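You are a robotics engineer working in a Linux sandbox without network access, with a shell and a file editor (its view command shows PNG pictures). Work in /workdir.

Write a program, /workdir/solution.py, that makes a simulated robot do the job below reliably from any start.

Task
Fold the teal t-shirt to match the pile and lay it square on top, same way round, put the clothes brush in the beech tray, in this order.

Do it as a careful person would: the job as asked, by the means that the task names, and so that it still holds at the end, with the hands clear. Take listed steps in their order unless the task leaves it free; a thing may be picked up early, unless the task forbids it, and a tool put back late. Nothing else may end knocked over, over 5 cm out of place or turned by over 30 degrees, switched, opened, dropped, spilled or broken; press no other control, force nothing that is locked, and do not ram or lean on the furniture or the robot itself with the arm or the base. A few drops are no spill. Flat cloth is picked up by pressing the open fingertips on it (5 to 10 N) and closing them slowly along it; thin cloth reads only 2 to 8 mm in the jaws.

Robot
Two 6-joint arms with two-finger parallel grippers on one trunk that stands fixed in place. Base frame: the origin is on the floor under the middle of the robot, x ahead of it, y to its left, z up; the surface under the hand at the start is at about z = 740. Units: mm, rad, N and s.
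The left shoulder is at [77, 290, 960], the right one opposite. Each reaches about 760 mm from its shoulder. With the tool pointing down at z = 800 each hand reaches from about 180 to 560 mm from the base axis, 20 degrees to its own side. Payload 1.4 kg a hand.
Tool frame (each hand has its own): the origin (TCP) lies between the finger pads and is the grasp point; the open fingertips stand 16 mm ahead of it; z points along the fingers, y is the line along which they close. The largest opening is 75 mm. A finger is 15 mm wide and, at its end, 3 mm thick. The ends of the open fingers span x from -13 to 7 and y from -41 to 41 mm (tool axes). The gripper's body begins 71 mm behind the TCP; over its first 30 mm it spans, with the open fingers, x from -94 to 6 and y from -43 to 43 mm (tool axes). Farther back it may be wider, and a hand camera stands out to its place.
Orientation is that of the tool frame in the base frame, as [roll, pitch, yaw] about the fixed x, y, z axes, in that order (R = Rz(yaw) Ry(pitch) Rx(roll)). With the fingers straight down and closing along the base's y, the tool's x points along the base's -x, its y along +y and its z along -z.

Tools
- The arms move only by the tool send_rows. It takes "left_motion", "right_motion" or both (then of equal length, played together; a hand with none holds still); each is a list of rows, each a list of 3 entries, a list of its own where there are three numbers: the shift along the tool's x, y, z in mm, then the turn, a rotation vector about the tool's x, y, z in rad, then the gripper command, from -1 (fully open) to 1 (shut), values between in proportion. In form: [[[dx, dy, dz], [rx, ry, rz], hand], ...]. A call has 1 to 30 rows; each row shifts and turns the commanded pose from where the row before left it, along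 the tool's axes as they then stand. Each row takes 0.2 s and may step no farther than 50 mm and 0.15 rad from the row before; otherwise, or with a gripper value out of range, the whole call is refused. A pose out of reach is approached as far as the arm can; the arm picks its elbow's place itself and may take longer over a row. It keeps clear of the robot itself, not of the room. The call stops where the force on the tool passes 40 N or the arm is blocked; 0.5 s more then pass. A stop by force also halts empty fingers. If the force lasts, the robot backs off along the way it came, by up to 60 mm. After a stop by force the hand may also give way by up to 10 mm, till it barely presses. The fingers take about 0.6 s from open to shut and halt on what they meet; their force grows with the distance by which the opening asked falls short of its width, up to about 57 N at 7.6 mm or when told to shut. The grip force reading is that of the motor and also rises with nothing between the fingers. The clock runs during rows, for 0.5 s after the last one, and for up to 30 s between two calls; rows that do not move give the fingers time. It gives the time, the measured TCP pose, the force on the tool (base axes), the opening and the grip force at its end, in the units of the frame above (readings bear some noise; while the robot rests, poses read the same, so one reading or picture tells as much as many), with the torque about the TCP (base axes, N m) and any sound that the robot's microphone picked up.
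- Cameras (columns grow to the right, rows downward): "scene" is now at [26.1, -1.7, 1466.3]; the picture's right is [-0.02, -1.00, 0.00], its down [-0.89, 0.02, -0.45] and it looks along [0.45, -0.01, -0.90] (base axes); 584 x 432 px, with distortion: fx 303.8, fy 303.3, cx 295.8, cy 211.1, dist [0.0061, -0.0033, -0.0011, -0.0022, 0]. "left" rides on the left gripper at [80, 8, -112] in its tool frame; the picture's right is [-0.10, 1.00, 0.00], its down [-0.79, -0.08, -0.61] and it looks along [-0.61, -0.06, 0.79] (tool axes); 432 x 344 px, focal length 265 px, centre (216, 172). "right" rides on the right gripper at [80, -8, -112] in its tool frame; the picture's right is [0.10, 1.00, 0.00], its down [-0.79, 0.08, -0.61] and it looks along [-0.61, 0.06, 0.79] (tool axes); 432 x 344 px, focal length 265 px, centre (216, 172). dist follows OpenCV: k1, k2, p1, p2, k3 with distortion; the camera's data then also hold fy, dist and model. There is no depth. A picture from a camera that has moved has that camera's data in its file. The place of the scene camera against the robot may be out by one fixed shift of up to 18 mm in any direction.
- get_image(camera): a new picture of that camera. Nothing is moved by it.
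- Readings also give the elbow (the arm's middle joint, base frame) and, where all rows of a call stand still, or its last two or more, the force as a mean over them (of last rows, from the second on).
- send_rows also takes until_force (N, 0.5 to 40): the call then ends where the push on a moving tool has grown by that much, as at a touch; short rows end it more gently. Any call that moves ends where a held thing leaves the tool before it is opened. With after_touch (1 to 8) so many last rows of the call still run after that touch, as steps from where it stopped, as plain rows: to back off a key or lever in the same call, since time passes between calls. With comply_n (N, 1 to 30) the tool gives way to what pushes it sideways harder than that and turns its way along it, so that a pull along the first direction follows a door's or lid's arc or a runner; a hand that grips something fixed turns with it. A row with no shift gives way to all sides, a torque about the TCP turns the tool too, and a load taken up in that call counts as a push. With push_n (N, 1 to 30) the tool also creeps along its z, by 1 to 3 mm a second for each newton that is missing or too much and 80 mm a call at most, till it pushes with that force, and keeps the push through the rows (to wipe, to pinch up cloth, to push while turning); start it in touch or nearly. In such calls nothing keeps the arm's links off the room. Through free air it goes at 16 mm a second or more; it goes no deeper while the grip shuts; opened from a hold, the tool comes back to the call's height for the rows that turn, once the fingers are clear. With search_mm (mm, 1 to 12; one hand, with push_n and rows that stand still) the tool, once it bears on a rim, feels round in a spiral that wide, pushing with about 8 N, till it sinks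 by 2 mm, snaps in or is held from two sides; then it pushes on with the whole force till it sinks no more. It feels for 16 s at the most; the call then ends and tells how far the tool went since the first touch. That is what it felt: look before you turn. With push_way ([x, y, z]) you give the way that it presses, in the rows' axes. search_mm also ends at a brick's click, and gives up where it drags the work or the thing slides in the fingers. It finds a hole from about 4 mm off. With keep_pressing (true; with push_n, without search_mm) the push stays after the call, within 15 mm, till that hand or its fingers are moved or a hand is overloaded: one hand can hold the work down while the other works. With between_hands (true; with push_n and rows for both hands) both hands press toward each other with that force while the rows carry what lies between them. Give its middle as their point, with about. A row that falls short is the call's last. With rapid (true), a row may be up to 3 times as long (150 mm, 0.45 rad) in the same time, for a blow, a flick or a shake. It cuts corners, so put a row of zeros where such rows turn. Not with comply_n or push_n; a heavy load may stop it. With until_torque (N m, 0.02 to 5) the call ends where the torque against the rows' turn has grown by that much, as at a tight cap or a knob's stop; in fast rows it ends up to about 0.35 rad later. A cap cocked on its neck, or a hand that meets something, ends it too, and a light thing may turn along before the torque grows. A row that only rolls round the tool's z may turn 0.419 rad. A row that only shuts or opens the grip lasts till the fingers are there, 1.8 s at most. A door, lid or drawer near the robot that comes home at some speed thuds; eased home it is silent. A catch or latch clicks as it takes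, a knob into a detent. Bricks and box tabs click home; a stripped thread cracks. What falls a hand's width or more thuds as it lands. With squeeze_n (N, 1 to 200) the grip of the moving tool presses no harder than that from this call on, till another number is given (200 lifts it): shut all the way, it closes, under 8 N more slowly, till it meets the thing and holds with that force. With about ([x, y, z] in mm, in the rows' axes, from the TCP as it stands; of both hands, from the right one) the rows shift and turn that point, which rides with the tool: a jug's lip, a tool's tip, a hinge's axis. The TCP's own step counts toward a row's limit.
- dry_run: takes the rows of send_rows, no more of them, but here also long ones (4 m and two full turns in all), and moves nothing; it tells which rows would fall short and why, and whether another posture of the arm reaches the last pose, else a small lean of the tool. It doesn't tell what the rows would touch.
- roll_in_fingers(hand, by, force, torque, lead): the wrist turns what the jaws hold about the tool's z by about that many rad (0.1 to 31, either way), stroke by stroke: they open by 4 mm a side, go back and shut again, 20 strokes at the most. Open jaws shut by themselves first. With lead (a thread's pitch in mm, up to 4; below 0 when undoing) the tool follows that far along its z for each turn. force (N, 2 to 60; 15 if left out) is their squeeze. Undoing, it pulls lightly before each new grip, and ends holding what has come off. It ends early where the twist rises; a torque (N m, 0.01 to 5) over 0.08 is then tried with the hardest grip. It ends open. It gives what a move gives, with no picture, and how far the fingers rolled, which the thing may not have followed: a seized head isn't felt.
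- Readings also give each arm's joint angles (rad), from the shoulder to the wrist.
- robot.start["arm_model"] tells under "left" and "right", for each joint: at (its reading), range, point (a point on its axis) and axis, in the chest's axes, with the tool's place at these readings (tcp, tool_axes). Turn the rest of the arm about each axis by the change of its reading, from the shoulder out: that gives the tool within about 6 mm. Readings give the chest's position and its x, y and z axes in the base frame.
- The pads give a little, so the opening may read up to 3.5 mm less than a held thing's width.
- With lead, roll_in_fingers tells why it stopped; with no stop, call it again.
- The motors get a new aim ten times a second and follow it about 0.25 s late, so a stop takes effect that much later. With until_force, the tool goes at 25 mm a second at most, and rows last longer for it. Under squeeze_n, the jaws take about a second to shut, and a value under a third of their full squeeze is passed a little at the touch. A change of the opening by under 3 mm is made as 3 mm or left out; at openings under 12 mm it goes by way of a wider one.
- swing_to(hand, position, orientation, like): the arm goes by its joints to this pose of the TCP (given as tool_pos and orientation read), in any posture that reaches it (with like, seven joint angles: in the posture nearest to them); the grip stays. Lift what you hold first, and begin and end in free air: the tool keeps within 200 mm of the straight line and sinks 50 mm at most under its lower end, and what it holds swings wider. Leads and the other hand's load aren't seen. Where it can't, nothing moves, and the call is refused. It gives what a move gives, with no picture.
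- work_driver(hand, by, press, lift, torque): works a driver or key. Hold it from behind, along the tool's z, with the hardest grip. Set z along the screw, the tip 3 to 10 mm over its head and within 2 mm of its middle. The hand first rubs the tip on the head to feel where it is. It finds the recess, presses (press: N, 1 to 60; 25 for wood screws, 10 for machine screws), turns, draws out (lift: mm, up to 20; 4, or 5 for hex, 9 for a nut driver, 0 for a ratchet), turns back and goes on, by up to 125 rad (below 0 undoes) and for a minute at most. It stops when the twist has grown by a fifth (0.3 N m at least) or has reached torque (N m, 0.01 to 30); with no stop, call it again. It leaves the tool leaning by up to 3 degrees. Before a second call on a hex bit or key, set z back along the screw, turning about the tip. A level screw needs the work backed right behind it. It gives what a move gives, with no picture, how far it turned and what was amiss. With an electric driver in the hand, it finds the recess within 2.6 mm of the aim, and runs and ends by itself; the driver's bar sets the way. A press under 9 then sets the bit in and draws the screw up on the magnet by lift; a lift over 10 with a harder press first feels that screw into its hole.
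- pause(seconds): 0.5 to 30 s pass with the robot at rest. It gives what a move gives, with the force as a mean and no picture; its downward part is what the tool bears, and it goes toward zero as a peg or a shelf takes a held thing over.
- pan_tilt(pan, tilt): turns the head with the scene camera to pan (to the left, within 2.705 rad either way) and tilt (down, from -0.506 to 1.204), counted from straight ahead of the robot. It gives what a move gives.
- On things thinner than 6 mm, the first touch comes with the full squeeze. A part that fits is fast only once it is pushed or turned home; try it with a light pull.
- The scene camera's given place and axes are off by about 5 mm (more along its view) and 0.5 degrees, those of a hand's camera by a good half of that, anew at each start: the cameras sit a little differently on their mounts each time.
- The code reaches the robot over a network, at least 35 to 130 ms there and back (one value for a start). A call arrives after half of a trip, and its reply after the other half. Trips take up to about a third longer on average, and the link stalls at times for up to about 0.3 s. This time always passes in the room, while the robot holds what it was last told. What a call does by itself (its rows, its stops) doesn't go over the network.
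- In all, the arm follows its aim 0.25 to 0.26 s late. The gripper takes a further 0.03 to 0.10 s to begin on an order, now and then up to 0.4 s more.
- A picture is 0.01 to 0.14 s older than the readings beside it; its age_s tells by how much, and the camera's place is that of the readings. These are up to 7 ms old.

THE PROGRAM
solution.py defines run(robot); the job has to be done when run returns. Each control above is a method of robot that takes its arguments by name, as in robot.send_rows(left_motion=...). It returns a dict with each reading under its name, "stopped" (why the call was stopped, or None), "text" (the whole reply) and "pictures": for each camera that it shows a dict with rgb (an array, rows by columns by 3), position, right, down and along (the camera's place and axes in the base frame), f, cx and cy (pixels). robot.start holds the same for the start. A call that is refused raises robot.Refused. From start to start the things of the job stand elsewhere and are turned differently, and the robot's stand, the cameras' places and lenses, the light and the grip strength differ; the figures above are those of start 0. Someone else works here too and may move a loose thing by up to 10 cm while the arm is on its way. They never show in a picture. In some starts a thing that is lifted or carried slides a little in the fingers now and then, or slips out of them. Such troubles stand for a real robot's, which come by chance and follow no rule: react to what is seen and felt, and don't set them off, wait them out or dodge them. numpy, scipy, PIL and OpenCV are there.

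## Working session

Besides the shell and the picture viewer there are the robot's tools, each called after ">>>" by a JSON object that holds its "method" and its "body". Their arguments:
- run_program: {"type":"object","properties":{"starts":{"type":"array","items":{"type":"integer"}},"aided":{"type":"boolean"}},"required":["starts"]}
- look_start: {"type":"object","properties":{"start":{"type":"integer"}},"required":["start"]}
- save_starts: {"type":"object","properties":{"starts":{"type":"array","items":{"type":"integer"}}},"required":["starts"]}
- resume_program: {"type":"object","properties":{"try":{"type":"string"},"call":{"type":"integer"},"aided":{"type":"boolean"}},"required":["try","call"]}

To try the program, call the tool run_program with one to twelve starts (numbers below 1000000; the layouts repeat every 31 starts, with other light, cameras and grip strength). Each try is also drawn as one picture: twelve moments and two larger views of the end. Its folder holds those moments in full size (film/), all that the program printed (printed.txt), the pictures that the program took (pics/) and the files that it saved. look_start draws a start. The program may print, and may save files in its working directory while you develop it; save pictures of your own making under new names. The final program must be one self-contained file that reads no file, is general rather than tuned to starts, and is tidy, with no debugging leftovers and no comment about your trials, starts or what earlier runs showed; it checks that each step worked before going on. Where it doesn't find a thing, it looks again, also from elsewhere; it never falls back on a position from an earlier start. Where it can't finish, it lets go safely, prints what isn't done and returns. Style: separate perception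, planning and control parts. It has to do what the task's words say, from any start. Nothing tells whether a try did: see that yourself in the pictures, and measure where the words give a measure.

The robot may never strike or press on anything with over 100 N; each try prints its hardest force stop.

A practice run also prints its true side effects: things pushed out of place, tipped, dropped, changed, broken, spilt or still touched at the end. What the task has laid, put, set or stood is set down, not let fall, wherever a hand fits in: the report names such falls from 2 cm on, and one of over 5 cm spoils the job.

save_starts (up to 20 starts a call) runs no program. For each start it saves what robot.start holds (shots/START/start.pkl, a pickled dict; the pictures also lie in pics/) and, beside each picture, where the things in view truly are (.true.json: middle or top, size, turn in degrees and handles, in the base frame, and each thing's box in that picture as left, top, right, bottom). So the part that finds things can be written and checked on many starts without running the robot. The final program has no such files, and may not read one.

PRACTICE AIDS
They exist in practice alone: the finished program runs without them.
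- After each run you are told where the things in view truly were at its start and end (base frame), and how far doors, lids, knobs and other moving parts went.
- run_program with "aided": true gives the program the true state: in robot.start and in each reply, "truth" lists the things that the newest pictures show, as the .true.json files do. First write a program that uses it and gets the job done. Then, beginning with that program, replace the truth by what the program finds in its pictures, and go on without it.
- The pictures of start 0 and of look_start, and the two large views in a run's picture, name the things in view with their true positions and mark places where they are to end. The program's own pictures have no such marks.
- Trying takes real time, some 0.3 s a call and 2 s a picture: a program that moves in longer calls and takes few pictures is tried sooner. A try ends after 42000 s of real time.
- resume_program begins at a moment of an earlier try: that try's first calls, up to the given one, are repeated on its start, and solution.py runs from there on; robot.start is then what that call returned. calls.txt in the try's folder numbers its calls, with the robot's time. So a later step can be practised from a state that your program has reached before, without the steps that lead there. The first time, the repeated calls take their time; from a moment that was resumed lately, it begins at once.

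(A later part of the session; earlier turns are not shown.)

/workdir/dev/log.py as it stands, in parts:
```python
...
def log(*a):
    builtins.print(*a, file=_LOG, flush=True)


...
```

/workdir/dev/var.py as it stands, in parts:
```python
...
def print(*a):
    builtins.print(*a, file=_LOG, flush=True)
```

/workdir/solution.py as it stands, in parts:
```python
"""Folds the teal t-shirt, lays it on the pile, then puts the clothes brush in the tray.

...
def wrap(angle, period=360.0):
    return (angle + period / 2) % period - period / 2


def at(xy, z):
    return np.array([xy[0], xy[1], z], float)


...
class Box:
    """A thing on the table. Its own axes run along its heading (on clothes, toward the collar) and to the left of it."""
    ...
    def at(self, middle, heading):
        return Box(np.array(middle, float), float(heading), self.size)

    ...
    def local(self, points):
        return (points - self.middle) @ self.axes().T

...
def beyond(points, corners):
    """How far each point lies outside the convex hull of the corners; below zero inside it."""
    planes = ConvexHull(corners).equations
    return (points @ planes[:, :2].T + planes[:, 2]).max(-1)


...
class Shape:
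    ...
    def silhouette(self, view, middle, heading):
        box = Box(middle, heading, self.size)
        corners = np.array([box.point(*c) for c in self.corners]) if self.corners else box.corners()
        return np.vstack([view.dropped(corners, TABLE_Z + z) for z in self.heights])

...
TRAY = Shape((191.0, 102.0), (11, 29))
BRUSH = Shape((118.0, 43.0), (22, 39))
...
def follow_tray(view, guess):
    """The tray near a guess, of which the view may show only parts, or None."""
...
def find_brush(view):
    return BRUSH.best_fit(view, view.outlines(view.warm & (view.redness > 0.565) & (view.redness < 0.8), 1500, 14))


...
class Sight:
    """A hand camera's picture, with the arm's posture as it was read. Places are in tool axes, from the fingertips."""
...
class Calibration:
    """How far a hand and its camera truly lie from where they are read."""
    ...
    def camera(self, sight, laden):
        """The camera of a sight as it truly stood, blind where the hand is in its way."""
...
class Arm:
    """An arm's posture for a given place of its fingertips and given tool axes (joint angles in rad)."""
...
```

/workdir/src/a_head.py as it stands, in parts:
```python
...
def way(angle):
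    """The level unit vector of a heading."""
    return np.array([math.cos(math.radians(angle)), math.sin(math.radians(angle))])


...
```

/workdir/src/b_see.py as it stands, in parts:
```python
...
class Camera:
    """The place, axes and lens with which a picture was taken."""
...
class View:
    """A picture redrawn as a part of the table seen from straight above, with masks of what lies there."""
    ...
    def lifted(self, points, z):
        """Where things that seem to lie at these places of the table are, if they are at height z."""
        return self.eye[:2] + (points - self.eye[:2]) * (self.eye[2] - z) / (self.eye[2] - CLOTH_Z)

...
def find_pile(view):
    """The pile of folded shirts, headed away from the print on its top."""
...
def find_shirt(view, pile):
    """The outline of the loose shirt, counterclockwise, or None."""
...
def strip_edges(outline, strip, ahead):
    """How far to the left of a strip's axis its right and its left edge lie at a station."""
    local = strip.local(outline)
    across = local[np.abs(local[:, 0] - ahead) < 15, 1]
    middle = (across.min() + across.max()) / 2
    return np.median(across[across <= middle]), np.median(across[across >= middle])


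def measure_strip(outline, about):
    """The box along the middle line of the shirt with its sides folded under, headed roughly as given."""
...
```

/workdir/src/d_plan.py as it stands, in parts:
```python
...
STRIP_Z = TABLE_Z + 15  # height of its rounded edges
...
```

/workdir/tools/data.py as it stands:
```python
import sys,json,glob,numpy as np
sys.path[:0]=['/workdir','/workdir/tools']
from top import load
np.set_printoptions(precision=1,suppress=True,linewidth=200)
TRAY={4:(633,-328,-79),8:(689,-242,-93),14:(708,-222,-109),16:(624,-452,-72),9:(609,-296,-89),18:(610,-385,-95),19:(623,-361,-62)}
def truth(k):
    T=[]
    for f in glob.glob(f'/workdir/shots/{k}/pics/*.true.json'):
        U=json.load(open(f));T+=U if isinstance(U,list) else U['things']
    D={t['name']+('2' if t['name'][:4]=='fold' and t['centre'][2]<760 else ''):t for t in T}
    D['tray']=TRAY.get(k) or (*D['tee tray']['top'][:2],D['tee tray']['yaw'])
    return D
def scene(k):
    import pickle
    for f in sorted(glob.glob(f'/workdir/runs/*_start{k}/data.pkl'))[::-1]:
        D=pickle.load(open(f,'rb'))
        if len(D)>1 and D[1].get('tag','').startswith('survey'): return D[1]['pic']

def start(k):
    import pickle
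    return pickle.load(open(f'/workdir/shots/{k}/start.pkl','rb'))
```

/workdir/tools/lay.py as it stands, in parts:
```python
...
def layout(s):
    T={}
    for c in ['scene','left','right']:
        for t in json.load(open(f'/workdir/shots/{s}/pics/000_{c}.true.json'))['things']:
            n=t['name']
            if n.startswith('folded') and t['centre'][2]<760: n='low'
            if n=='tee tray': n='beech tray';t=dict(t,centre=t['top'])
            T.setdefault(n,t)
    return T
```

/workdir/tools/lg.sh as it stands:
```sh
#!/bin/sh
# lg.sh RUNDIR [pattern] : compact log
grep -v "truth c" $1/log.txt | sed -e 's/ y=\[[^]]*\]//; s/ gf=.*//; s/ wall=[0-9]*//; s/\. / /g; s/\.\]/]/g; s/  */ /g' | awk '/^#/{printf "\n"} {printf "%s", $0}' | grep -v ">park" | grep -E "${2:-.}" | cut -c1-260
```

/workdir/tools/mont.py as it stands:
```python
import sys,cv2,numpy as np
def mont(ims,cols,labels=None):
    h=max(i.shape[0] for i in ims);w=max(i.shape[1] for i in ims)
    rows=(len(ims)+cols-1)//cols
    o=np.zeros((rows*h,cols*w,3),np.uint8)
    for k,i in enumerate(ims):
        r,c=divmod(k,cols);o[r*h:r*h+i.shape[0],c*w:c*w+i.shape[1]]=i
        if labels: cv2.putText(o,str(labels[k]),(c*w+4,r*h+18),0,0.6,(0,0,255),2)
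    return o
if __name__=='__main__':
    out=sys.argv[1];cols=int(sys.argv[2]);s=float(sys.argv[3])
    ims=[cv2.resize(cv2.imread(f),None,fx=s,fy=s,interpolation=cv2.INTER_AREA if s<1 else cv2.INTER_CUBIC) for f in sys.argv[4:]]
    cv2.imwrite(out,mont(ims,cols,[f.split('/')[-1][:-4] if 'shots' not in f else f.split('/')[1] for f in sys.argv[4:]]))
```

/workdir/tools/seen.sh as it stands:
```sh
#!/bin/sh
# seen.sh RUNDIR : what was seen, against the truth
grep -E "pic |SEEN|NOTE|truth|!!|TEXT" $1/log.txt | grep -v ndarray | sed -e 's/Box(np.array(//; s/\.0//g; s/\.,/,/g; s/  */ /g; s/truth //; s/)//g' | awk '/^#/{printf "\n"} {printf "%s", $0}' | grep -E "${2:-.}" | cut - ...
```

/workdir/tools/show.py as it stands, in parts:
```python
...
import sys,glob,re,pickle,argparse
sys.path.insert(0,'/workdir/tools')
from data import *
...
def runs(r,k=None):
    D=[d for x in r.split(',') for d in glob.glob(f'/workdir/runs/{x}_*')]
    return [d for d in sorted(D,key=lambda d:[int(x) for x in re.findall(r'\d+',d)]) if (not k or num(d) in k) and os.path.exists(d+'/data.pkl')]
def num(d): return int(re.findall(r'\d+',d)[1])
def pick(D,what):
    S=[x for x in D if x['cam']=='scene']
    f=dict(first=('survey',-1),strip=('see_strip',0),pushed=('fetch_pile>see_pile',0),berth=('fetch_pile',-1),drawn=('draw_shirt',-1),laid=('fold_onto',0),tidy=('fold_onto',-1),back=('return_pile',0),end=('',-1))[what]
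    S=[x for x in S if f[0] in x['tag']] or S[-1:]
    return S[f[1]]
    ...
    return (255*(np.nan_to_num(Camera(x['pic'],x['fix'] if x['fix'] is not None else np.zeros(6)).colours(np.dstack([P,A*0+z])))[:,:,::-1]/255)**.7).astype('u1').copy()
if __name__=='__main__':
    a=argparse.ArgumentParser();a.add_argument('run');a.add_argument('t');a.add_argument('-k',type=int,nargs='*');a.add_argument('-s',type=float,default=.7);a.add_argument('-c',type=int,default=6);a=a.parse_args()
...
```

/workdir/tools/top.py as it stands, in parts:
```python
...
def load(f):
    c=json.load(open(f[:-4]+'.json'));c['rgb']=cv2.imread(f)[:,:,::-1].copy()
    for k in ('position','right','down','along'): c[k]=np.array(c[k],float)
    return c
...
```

View /workdir/v/a.png

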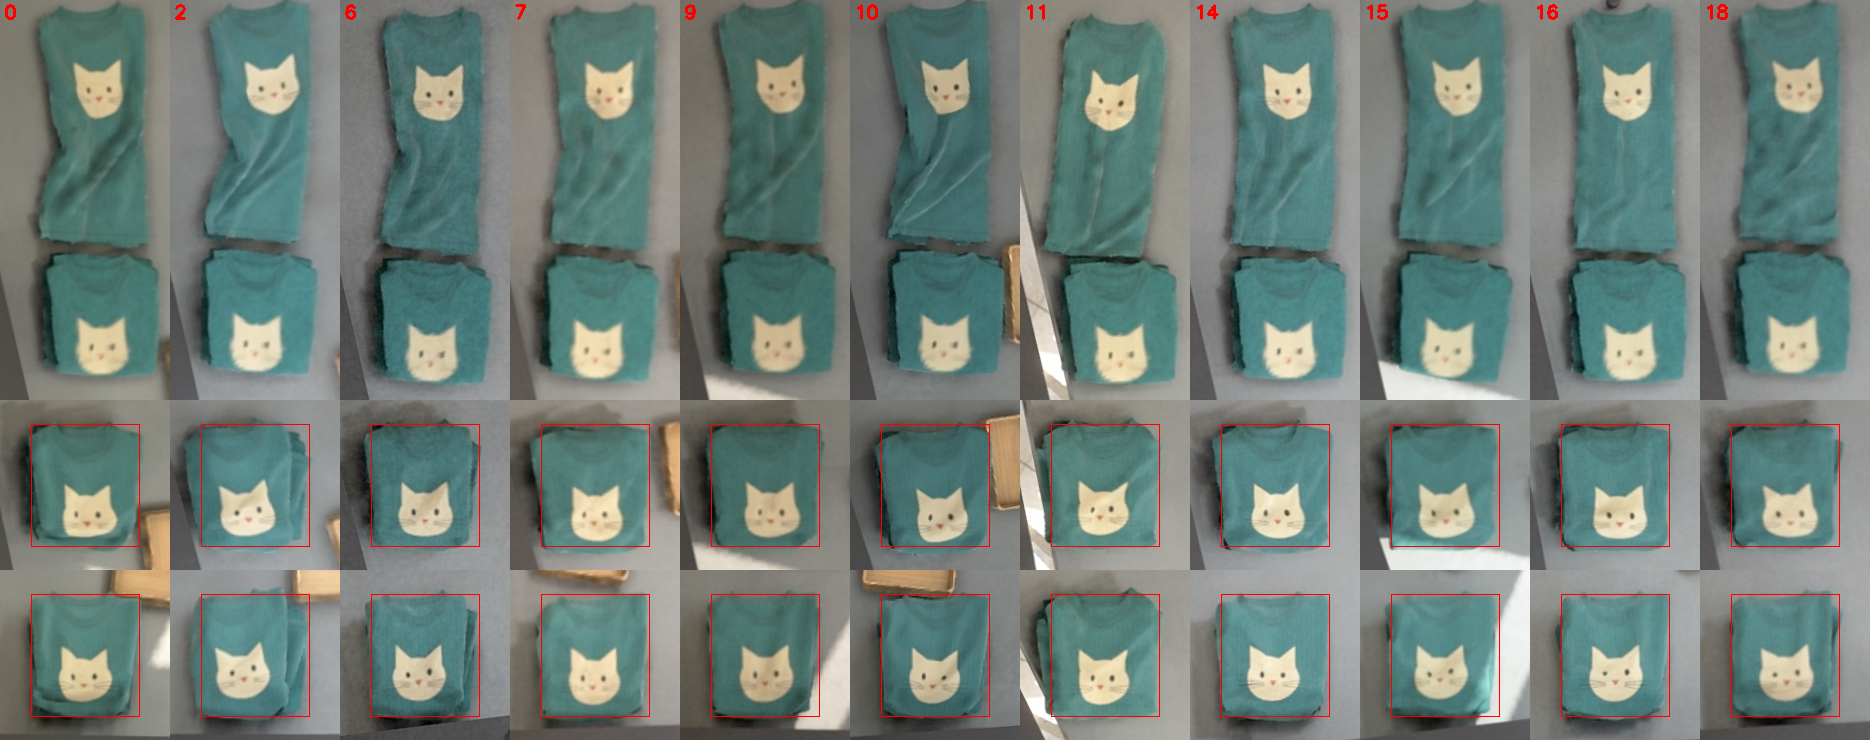

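```bash
cd /workdir && cat > tools/waist.py <<'E'
import sys;sys.path.insert(0,'/workdir/tools')
from show import *
for d in runs(sys.argv[1]):
    D=pickle.load(open(d+'/data.pkl','rb'));L=open(d+'/log.txt').read()
    X=[x for x in D if 'see_strip' in x['tag']]
    if not X: continue
    x=X[0];v=View(Camera(x['pic'],x['fix']));p=find_pile(v);o=v.lifted(find_shirt(v,p),STRIP_Z);s=measure_strip(o,77)
    E=np.array([strip_edges(o,s,a) for a in (-200,-100,-50,0,50,100,180)])
    m=re.findall(r'fold_sides>carry_cloth t=.*\n.*tip=\[(.*?)\] err=\[(.*?)\].*F=\[(.*?)\].*\n.*tip=\[(.*?)\] err=\[(.*?)\].*F=\[(.*?)\]',L)
    m=np.array([[[float(t) for t in q.split()] for q in r] for r in m])[:3,:,:2]@way(77)
    print(d[-11:].replace('start',''),re.findall(r'PINCH \w+ .* ([\d.]+)\n',L)[:2],'len',round(s.size[0]),'hd',round(s.heading),'W',(E[:,1]-E[:,0]).round().astype(int),'L',E[:,1].round().astype(int),'span err',(m[:,1]-m[:,4]).round(),'F',((m[:,5]-m[:,2])/2).round())
E
python3 tools/waist.py 037,039; sh tools/lg.sh runs/039_start2 "return_pile>push" | cut -c1-150 | head -12;  sh tools/lg.sh runs/039_start11 "return_pile t" | cut -c1-200 | head -5
```

```text
   NOTE measure_strip Box(np.array([436., 191]), 76.0, (471, 204))
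/037_0 ['3.4', '2.7'] len 471 hd 76 W [186 186 179 184 187 193 205] L [ 96  93  88  89  90  96 108] span err [-2. -1.  1.] F [ 1. -2.  0.]
   NOTE measure_strip Box(np.array([433., 181]), 75.8, (471, 210))
/037_1 ['3.0', '2.7'] len 471 hd 76 W [188 183 185 191 195 196 210] L [ 95  92  92  94  95  95 111] span err [-1. -3.  1.] F [-0. -2.  1.]
   NOTE measure_strip Box(np.array([443., 198]), 74.5, (470, 211))
/037_2 ['2.4', '2.7'] len 470 hd 74 W [192 173 157 165 185 196 210] L [106  82  67  74  89 100 115] span err [ 1. -1. -0.] F [-2.  0. -0.]
   NOTE measure_strip Box(np.array([436., 177]), 75.9, (478, 211))
/037_3 ['3.4', '2.2'] len 478 hd 76 W [192 194 190 194 195 197 212] L [ 99  97  94  94  95  97 112] span err [-77.  -3.  -2.] F [-2.  4. -2.]
   NOTE measure_strip Box(np.array([438., 187]), 76.1, (468, 208))
/037_5 ['5.1', '3.9'] len 468 hd 76 W [178 179 172 174 185 191 209] L [ 94  89  79  80  89  96 113] span err [-5. -3. -3.] F [ 0. -1. -0.]
   NOTE measure_strip Box(np.array([439., 187]), 75.0, (466, 201))
/037_7 ['4.6', '2.9'] len 466 hd 75 W [181 168 162 176 183 187 203] L [ 97  82  72  85  89  93 111] span err [-2. -3. -1.] F [2. 1. 0.]
   NOTE measure_strip Box(np.array([439., 181]), 76.7, (476, 206))
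/037_8 ['3.1', '2.4'] len 476 hd 77 W [191 189 184 191 192 191 207] L [ 98  93  91  94  94  94 109] span err [-1. -1. -3.] F [-0.  1. -0.]
   NOTE measure_strip Box(np.array([425., 192]), 76.5, (470, 203))
037_10 ['3.1', '2.7'] len 470 hd 76 W [194 179 173 175 183 190 204] L [ 98  91  86  85  87  94 109] span err [-103.   -3.   -3.] F [2. 1. 0.]
   NOTE measure_strip Box(np.array([436., 192]), 76.6, (471, 212))
037_12 ['5.4', '3.8'] len 471 hd 77 W [188 190 192 195 196 198 212] L [ 94  96  95  96  96  97 110] span err [-1. -2. -0.] F [0. 2. 0.]
   NOTE measure_strip Box(np.array([443., 189]), 76.4, (473, 210))
037_13 ['4.9', '2.5'] len 473 hd 76 W [188 176 172 167 183 194 211] L [100  87  79  75  88  98 114] span err [ 1. -0.  1.] F [-2.  2.  1.]
   NOTE measure_strip Box(np.array([439., 181]), 75.9, (470, 213))
037_17 ['4.3', '2.5'] len 470 hd 76 W [201 192 195 199 198 199 216] L [102  97  97  98  97  97 115] span err [-1.  0. -1.] F [ 3. -1.  1.]
   NOTE measure_strip Box(np.array([443., 184]), 77.1, (469, 209))
/039_0 ['2.4', '2.7'] len 469 hd 77 W [209 191 169 168 179 188 202] L [108  95  78  77  88  94 109] span err [-86.  -1.  -4.] F [-0. -0.  2.]
   NOTE measure_strip Box(np.array([437., 196]), 74.8, (469, 188))
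/039_2 ['2.2', '2.6'] len 469 hd 75 W [185 165 151 165 169 175 188] L [105  79  61  75  81  89 104] span err [ 1. -2.  0.] F [ 0. -0.  0.]
   NOTE measure_strip Box(np.array([437., 173]), 75.5, (476, 191))
/039_6 ['5.6', '3.5'] len 476 hd 75 W [189 173 162 167 175 178 190] L [100  85  73  78  85  88 104] span err [-78.   0.  -3.] F [-1.  1. -1.]
   NOTE measure_strip Box(np.array([439., 184]), 75.1, (475, 198))
/039_7 ['4.8', '4.2'] len 475 hd 75 W [187 179 172 178 184 187 200] L [ 99  89  78  85  90  93 108] span err [-3. -1.  0.] F [0. 0. 1.]
   NOTE measure_strip Box(np.array([443., 192]), 76.6, (473, 201))
/039_9 ['5.1', '2.9'] len 473 hd 77 W [189 181 175 172 177 185 201] L [101  88  83  83  84  91 109] span err [-103.   -3.   -0.] F [-0.  1. -1.]
   NOTE measure_strip Box(np.array([437., 192]), 76.7, (472, 192))
039_10 ['2.9', '2.9'] len 472 hd 77 W [191 177 175 162 172 182 193] L [102  89  82  71  81  92 106] span err [-100.   -1.   -1.] F [3. 2. 0.]
   NOTE measure_strip Box(np.array([432., 179]), 77.0, (474, 202))
039_11 ['3.3', '2.7'] len 474 hd 77 W [193 202 199 199 197 191 194] L [ 96 101 101  99  98  94  99] span err [-85.  -2.  -5.] F [ 1.  1. -1.]
   NOTE measure_strip Box(np.array([440., 180]), 76.3, (473, 194))
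039_14 ['3.2', '2.4'] len 473 hd 76 W [192 191 187 183 186 185 195] L [100  94  91  89  90  91 104] span err [-0. -3.  0.] F [0. 3. 1.]
   NOTE measure_strip Box(np.array([440., 189]), 76.0, (472, 203))
039_15 ['4.6', '4.0'] len 472 hd 76 W [204 186 183 185 184 185 197] L [105  93  88  88  88  92 105] span err [-89.  -1.  -2.] F [-2. -1. -1.]
   NOTE measure_strip Box(np.array([439., 177]), 76.7, (478, 196))
039_16 ['5.0', '3.6'] len 478 hd 77 W [196 188 188 186 184 181 187] L [98 95 93 91 91 90 97] span err [-1. -2. -1.] F [2. 2. 0.]
   NOTE measure_strip Box(np.array([435., 193]), 76.3, (471, 191))
039_18 ['2.6', '2.9'] len 471 hd 76 W [187 180 177 174 176 178 191] L [ 96  90  85  83  84  87 104] span err [-88.   1.  -2.] F [-2.  1.  1.]
#100 return_pile>push_pile t=213.9  r tip=[383 -34 750] err=[ 1 -1 2] rot=0 z=[-0.01 -0.31 -0.95] F=[1 0 1] op=74.6
#101 return_pile>push_pile t=215.6  r tip=[380 -81 751] err=[ -0 -12 7] rot=2 z=[-0.03 -0.34 -0.94] F=[1 1 1] op=74.6
#102 return_pile>push_pile t=217.0  r tip=[ 392 -102 748] err=[ 3 15 9] rot=3 z=[-0.04 -0.25 -0.97] F=[-1 7 5] op=74.7
#103 return_pile>push_pile t=218.6  r tip=[ 407 -152 747] err=[16 25 10] rot=6 z=[-0.04 -0.2 -0.98] F=[2 7 5] op=74.6
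#104 return_pile>push_pile t=220.6  r tip=[ 408 -154 860] err=[ 0 -1 -0] rot=1 z=[-0.1 -0.3 -0.95] F=[ 1 1 -1] op=74.6
#106 pic scene return_pile>push_pile>see_pile truth folded [317.0, -264.0, 771.0] -21.0 truth folded [322.0, -264.0, 750.0] -19.0 SEEN pile Box(np.arr
#107 return_pile>push_pile t=229.6  r tip=[328 -96 751] err=[ 1 -1 3] rot=0 z=[-0.11 -0.29 -0.95] F=[ 1 -0 5] op=74.6
#108 return_pile>push_pile t=231.4  r tip=[ 330 -109 748] err=[15 19 5] rot=6 z=[-0.06 -0.21 -0.98] F=[1 2 2] op=74.6
#109 return_pile>push_pile t=232.6  r tip=[ 316 -129 749] err=[33 32 8] rot=9 z=[ 0.04 -0.18 -0.98] F=[5 7 7] op=74.2
#110 return_pile>push_pile t=234.6  r tip=[ 316 -132 861] err=[ 0 -2 1] rot=0 z=[-0.06 -0.31 -0.95] F=[ 0 -0 -1] op=74.6
#112 pic scene return_pile>push_pile>see_pile truth folded [316.0, -270.0, 771.0] -16.0 truth folded [321.0, -272.0, 750.0] -15.0 SEEN pile Box(np.arr
#113 return_pile>push_pile t=243.8  r tip=[ 336 -111 750] err=[ 1 -3 2] rot=0 z=[-0.09 -0.3 -0.95] F=[-0 0 4] op=74.6
#98 return_pile t=213.2  l tip=[236 -87 748] err=[-2 3 -2] rot=0 z=[ 0.04 -0.61 -0.79] F=[-1 2 2] op=0.0 r tip=[ 459 -305 746] err=[-2 -1 -1] rot=0 z=[-0.2 0.04 -0.98] F=[-4 1 0] op=0.0
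#99 return_pile t=214.8  l tip=[247 -90 746] err=[-15 5 -3] rot=3 z=[-0 -0.6 -0.8] F=[-6 2 1] op=0.0 r tip=[ 434 -299 742] err=[-4 -1 -2] rot=0 z=[-0.21 0.04 -0.98] F=[ 5 -1 -1] op=0.0
#100 return_pile t=216.2  l tip=[251 -88 746] err=[-80 -9 -4] rot=16 z=[-0.22 -0.62 -0.76] F=[-18 -2 0] op=0.0 r tip=[ 430 -320 747] err=[-12 6 2] rot=3 z=[-0.22 0.11 -0.97] F=[-3 0 0] op=0.0
#101 return_pile t=218.3  l tip=[249 -87 860] err=[-2 1 0] rot=1 z=[ 0.03 -0.62 -0.79] F=[ 1 -0 -1] op=0.0 r tip=[ 428 -320 861] err=[-1 -1 1] rot=0 z=[-0.18 0.1 -0.98] F=[ 4 -1 -2] op=0.0
#104 return_pile t=227.3  l tip=[271 -72 749] err=[-1 2 -1] rot=0 z=[ 0.05 -0.61 -0.79] F=[ 0 -1 1] op=0.0 r tip=[ 450 -328 745] err=[-1 -1 -1] rot=0 z=[-0.19 0.08 -0.98] F=[1 0 0] op=0.0
```

```bash
cd /workdir && sh tools/seen.sh runs/039_start11 "fetch" | sed 's/pic scene.*756\]//' | cut -c1-220; sh tools/lg.sh runs/039_start11 "fetch_pile>berth_pile t" | sed 's/ z=\[[^]]*\]//g; s/fetch_pile>berth_pile//' | cut -c1-200; for k in 0 2 6 7 9 10 14 15 16 18; do echo -n "$k: "; sh tools/seen.sh runs/039_start$k "push_pile>see|berth_pile>see" | grep fetch| sed 's/pic scene.*756\] [-0-9]*//; s/, (234, 204//; s/NOTE.*//; s/folded//g' | tr '\n' ' '; echo; done
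```

```text
#61  80 folded [411, -302, 771] -1 folded [408, -300, 750] -3 NOTE measure_strip [432, 179], 77, (474, 202 SEEN pile [414, -300], -1.7, (234, 204 NOTE plan_arcs [[79, 26]]
#69  80 folded [400, -222, 771] 25 folded [399, -222, 750] 22 SEEN pile [402, -221], 24, (234, 204
#77  80 folded [361, -199, 771] 73 folded [356, -184, 750] 68 SEEN pile [365, -194], 71.5, (234, 204 !! strain fetch_pile>berth_pile 0 {'left': 9, 'right': 0} {'left': [273, -57, 752], 'right': [420, -308, 746]}
#81  80 folded [361, -198, 771] 73 folded [356, -184, 750] 67 SEEN pile [365, -194], 71.4, (234, 204
#87  80 folded [351, -192, 771] 79 folded [350, -181, 750] 74 SEEN pile [354, -187], 77.6, (234, 204 NOTE measure_strip [419, 163], 70.3, (467, 196
#70  t=143.4  l tip=[466 -79 752] err=[-2 1 1] rot=0 F=[-6 5 1] op=54.9 r tip=[ 332 -367 744] err=[-3 1 -2] rot=0 F=[-1 1 1] op=55.8
#71  t=145.2  l tip=[461 -98 753] err=[1 5 4] rot=0 F=[ 5 -0 1] op=54.9 r tip=[ 338 -346 742] err=[-5 -1 -3] rot=1 F=[-2 -5 2] op=55.8
#72  t=146.8  l tip=[423 -92 756] err=[16 -4 10] rot=4 F=[1 3 0] op=55.2 r tip=[ 353 -351 743] err=[-8 3 -3] rot=2 F=[-3 -2 1] op=55.8
#73  t=148.4  l tip=[362 -82 756] err=[22 -4 14] rot=5 F=[4 1 2] op=55.2 r tip=[ 383 -347 742] err=[-5 -4 -4] rot=2 F=[-3 -3 0] op=55.8
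#74  t=150.1  l tip=[308 -71 757] err=[28 -4 17] rot=6 F=[2 2 0] op=55.2 r tip=[ 417 -313 743] err=[ 3 -13 -5] rot=3 F=[-2 -5 0] op=56.1
#75  t=151.8  l tip=[308 -72 861] err=[-0 -1 1] rot=0 F=[-1 1 -2] op=54.9 r tip=[ 415 -314 860] err=[-1 -2 -0] rot=1 F=[-4 0 -3] op=55.8
#78  t=160.4  l tip=[270 -56 752] err=[-3 1 1] rot=1 F=[ 0 -0 1] op=54.9 r tip=[ 422 -308 773] err=[ 2 1 27] rot=1 F=[ 0 -1 14] op=55.8
#79  t=162.3  l tip=[269 -57 861] err=[-1 -0 1] rot=1 F=[ 0 0 -2] op=54.9 r tip=[ 422 -308 859] err=[-0 -0 -1] rot=0 F=[ 0 0 -2] op=55.8
#82  t=170.6  l tip=[304 -49 751] err=[-2 1 -0] rot=0 F=[-0 1 2] op=54.9 r tip=[ 425 -344 745] err=[-2 -1 -1] rot=0 F=[-2 1 1] op=55.8
#83  t=172.5  l tip=[315 -67 751] err=[-2 5 2] rot=1 F=[-1 3 2] op=54.9 r tip=[ 417 -324 743] err=[ 0 -2 -2] rot=1 F=[ 2 -3 -1] op=55.8
#84  t=173.9  l tip=[290 -60 751] err=[10 6 2] rot=2 F=[-2 6 1] op=54.9 r tip=[ 412 -304 743] err=[-2 -4 -2] rot=2 F=[ 1 -3 -0] op=55.8
#85  t=176.9  l tip=[265 -48 867] err=[-1 -1 2] rot=2 F=[ 2 -4 1] op=54.9 r tip=[ 428 -320 858] err=[ 1 -1 -1] rot=1 F=[-0 1 -2] op=55.8
0: #69   [267, -217, 771] 40  [263, -216, 750] 37 SEEN pile [268, -217], 39.4 #77   [359, -176, 771] 78  [357, -172, 750] 74 SEEN pile [358, -175], 76.7  
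2: #72   [275, -200, 771] 44  [272, -202, 750] 41 SEEN pile [277, -202], 43 #80   [333, -164, 771] 74  [333, -159, 750] 71 SEEN pile [336, -164], 73  
6: #66   [266, -222, 771] 41  [262, -224, 750] 39 SEEN pile [268, -222], 40.2 #74   [339, -188, 771] 75  [338, -180, 750] 72 SEEN pile [340, -185], 73.7  
7: #64   [280, -215, 771] 35  [279, -215, 750] 31 SEEN pile [279, -218], 33.7 #72   [336, -176, 771] 73  [334, -170, 750] 70 SEEN pile [335, -177], 71.8  
9: #69   [265, -213, 771] 44  [260, -213, 750] 41 SEEN pile [266, -213], 43.4 #77   [352, -170, 771] 77  [352, -165, 750] 74 SEEN pile [353, -168], 76  
10: #65   [290, -204, 771] 31  [288, -204, 750] 29 SEEN pile [290, -205], 30.5 #73   [351, -168, 771] 76  [349, -163, 750] 72 SEEN pile [348, -167], 74.4  
14: #64   [336, -221, 771] 34  [335, -220, 750] 30 SEEN pile [336, -222], 32.7 #72   [354, -182, 771] 77  [355, -177, 750] 74 SEEN pile [353, -181], 76.2  
15: #69   [269, -209, 771] 38  [266, -209, 750] 35 SEEN pile [269, -208], 36.9 #77   [339, -179, 771] 71  [337, -171, 750] 68 SEEN pile [339, -176], 69.5 #81   [339, -179, 771] 71  [337, -171, 750] 68 SEEN pile [339, -176], 69.4  
16: #74   [282, -226, 771] 42  [277, -226, 750] 39 SEEN pile [284, -228], 41.3 #82   [350, -184, 771] 79  [350, -180, 750] 75 SEEN pile [351, -184], 77.1  
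18: #69   [264, -208, 771] 42  [260, -208, 750] 39 SEEN pile [263, -210], 41.1 #77   [345, -168, 771] 77  [344, -161, 750] 74 SEEN pile [342, -167], 76  
```

```bash
cd /workdir && cat > tools/close.py <<'E'
"""close.py RUNS : finders on all stored close views"""
import sys;sys.path.insert(0,'/workdir/tools')
from show import *
import solution as S
S.log=lambda *a:None
def cview(x,place,laden):
    h=x['cam'];c=Calibration(h);c.mount,c.sizes=x['cal'][h]
    return View(c.camera(Sight(x['pic'],Arm(h,*x['poses'][h]),x['op'][h]),laden),place-190,place+190)
def items(r):
  for d in runs(r):
    D=pickle.load(open(d+'/data.pkl','rb'));T={}
    for x in D:
        T.update({t['name']:t for t in x['truth']})
        if x['cam']!='scene' and 'brush' in x['tag'] and 'cal' in x: yield d,x,dict(T)
if __name__=='__main__':
  for d,x,T in items(sys.argv[1]):
    laden='grasp' not in x['tag']
    t=T.get('tee tray') if laden else T['clothes brush']
    if t is None: continue
    b=Box(np.array((t.get('top') or t['centre'])[:2]),t['yaw']+90*(not laden),(TRAY if laden else BRUSH).size)
    v=cview(x,b.middle,laden)
    f=follow_tray(v,b.at(b.middle+(4,3),b.heading+1)) if laden else find_brush(v)
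    m=v.seen&(beyond(v.grid,(TRAY if laden else BRUSH).silhouette(v,b.middle,b.heading))<0)
    r=v.redness[m&v.warm]
    print(d[-11:].replace('start',''),x['n'],x['cam'][0],'tray ' if laden else 'brush',None if f is None else np.round([*b.local(f.middle),wrap(f.heading-b.heading,180)]),'warm %.2f'%v.warm[m].mean(),'red',(100*np.percentile(r,(10,50,90))).round() if len(r) else '')
E
python3 tools/close.py 036,037,039 | awk '{$1=$1};1' | tr -d '[]' | sed 's/\. / /g; s/\.$//' | paste - - | column -t -s$'\t'
```

```text
bash: column: command not found
```

```bash
cd /workdir && python3 tools/close.py 036,037,039 | tr -d '[]/' | awk '{$1=$1};1' | sed 's/\. / /g; s/\.$//; s/brush/B/; s/warm //; s/red/r/' > /tmp/c.txt; paste -d'|' - - - < /tmp/c.txt
```

```text
036_1 34 l B 8 -5 2 0.78 r 62 64 66|036_4 34 l B -2 4 -1 0.82 r 59 60 63|036_4 103 l B -2 -1 1 0.87 r 58 59 62
036_4 112 r B -8 2 -1 0.84 r 56 58 61|036_4 116 r tray 4 7 0 0.98 r 34 38 50|036_4 125 r B -7 1 -1 0.85 r 56 58 60
036_4 129 r tray -3 8 0 0.58 r 35 46 52|037_0 34 l B 3 -2 -2 0.84 r 61 62 64|037_1 34 l B 8 -5 3 0.76 r 62 64 66
037_1 106 l B 2 3 0 0.84 r 60 61 64|037_1 115 r B 3 -2 0 0.83 r 61 62 64|037_1 119 r tray -2 -3 1 0.85 r 46 51 53
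037_2 34 l B -6 4 -3 0.79 r 62 63 65|037_3 34 l B None 0.87 r 58 60 62|037_3 38 l B 6 -1 3 0.82 r 59 61 63
037_3 109 l B 6 3 1 0.81 r 60 61 64|037_3 118 r B 2 1 0 0.87 r 57 60 62|037_3 122 r tray -4 2 1 0.95 r 45 50 52
037_5 34 l B 7 -3 -2 0.82 r 60 62 63|037_5 101 l B 1 -2 1 0.85 r 60 61 63|037_5 110 r B 5 -2 2 0.83 r 60 61 63
037_5 114 r tray None 0.70 r 37 44 50|037_5 122 r B 6 -2 -1 0.83 r 59 61 63|037_5 126 r tray None 0.62 r 37 46 50
037_5 134 r B 6 -3 1 0.83 r 60 61 63|037_5 138 r tray -5 -4 0 0.78 r 39 50 53|037_7 34 l B -4 -1 -2 0.83 r 58 60 62
037_8 34 l B 0 4 1 0.82 r 61 62 64|037_8 119 l B 1 -2 1 0.85 r 61 63 64|037_8 128 r B -5 -0 1 0.85 r 59 61 63
037_8 132 r tray -3 2 2 0.97 r 51 52 53|037_10 34 l B 2 1 1 0.86 r 61 63 65|037_12 34 l B 5 -2 -2 0.84 r 62 64 66
037_12 105 l B 11 4 2 0.78 r 61 62 64|037_12 114 r B 3 -0 0 0.88 r 61 62 64|037_12 118 r tray -2 3 2 0.67 r 42 48 52
037_13 34 l B -1 0 -1 0.88 r 61 62 64|037_13 104 l B 1 0 1 0.89 r 59 61 63|037_13 113 r B -3 -1 -0 0.89 r 58 60 62
037_13 117 r tray -4 4 1 0.79 r 49 51 53|037_16 34 l B 1 2 -0 0.86 r 62 63 65|037_17 34 l B 1 0 -1 0.85 r 62 63 65
037_17 98 l B 0 1 -0 0.86 r 62 63 65|037_17 107 r B 2 -2 -2 0.84 r 62 63 65|037_17 112 r tray 5 -0 -1 0.79 r 51 53 54
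037_17 121 r B 2 -1 1 0.84 r 62 63 65|037_17 126 r tray -4 2 3 0.77 r 39 47 53|039_0 36 l B 2 -2 -1 0.84 r 61 62 64
039_0 110 l B -0 3 -0 0.85 r 60 61 64|039_0 119 r B 3 1 0 0.87 r 59 61 62|039_0 124 r tray -3 4 2 0.77 r 49 51 54
039_2 36 l B -6 4 -4 0.79 r 62 63 66|039_6 36 l B 1 -8 -1 0.77 r 62 63 65|039_6 104 l B -7 -4 -1 0.83 r 61 62 63
039_6 113 r B 1 -4 4 0.85 r 59 60 62|039_6 117 r tray -5 4 -0 0.77 r 41 48 51|039_7 36 l B -4 -2 -2 0.83 r 58 60 62
039_7 102 l B -3 2 2 0.85 r 58 60 62|039_7 111 r B None 0.84 r 54 57 60|039_7 115 r B None 0.85 r 54 57 59
039_7 119 r B None 0.85 r 54 57 59|039_7 123 r B None 0.84 r 54 57 59|039_7 127 r B None 0.84 r 54 57 60
039_7 131 r B None 0.85 r 54 57 60|039_7 135 r B None 0.84 r 54 57 59|039_7 139 r B None 0.84 r 54 57 60
039_9 36 l B 13 -1 -3 0.78 r 61 63 64|039_9 110 l B 0 2 2 0.88 r 60 61 64|039_9 119 r B 0 1 -0 0.85 r 60 62 63
039_9 123 r tray -3 -1 -0 1.00 r 47 51 52|039_10 36 l B -3 1 1 0.85 r 61 63 65|039_10 104 l B -2 1 0 0.86 r 62 63 65
039_10 113 r B -4 -0 0 0.85 r 62 63 64|039_10 118 r tray -4 1 -0 0.77 r 46 50 51|039_11 36 l B -6 4 -1 0.80 r 61 62 64
039_11 123 l B -4 -0 2 0.85 r 61 62 63|039_11 132 r B -3 3 0 0.83 r 59 60 63|039_11 137 r tray -4 3 1 0.89 r 50 52 53
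039_14 36 l B -4 1 2 0.86 r 60 61 63|039_14 101 l B -4 1 3 0.85 r 60 61 63|039_14 110 r B -3 1 -0 0.87 r 59 60 62
039_14 114 r tray -4 2 0 0.95 r 43 48 50|039_15 36 l B 7 -5 4 0.77 r 58 61 62|039_15 113 l B None 0.84 r 54 57 60
039_15 117 l B 0 3 4 0.84 r 55 57 61|039_15 126 r B 4 2 4 0.86 r 56 59 61|039_15 130 r tray 0 3 1 0.87 r 47 53 55
039_16 36 l B 1 2 0 0.85 r 62 63 65|039_16 114 l B -4 1 3 0.87 r 61 63 65|039_16 123 r B 1 -1 -0 0.86 r 61 62 64
039_16 128 r tray -2 6 1 0.77 r 49 53 54|039_18 36 l B 2 2 1 0.84 r 58 60 62|039_18 110 l B 3 5 2 0.81 r 57 58 60
039_18 119 r B -4 3 1 0.84 r 58 60 62|039_18 123 r tray None 0.63 r 34 41 49|039_19 36 l B -4 0 1 0.85 r 61 62 64
039_19 40 l B None 0.76 r 56 62 64|039_19 44 l B None 0.68 r 56 62 65|039_19 48 l B None 0.67 r 58 62 65
039_19 52 l B None 0.68 r 57 62 65|039_19 56 l B -7 -6 -14 0.68 r 57 62 65|039_19 60 l B -6 -4 -11 0.69 r 57 62 65
```

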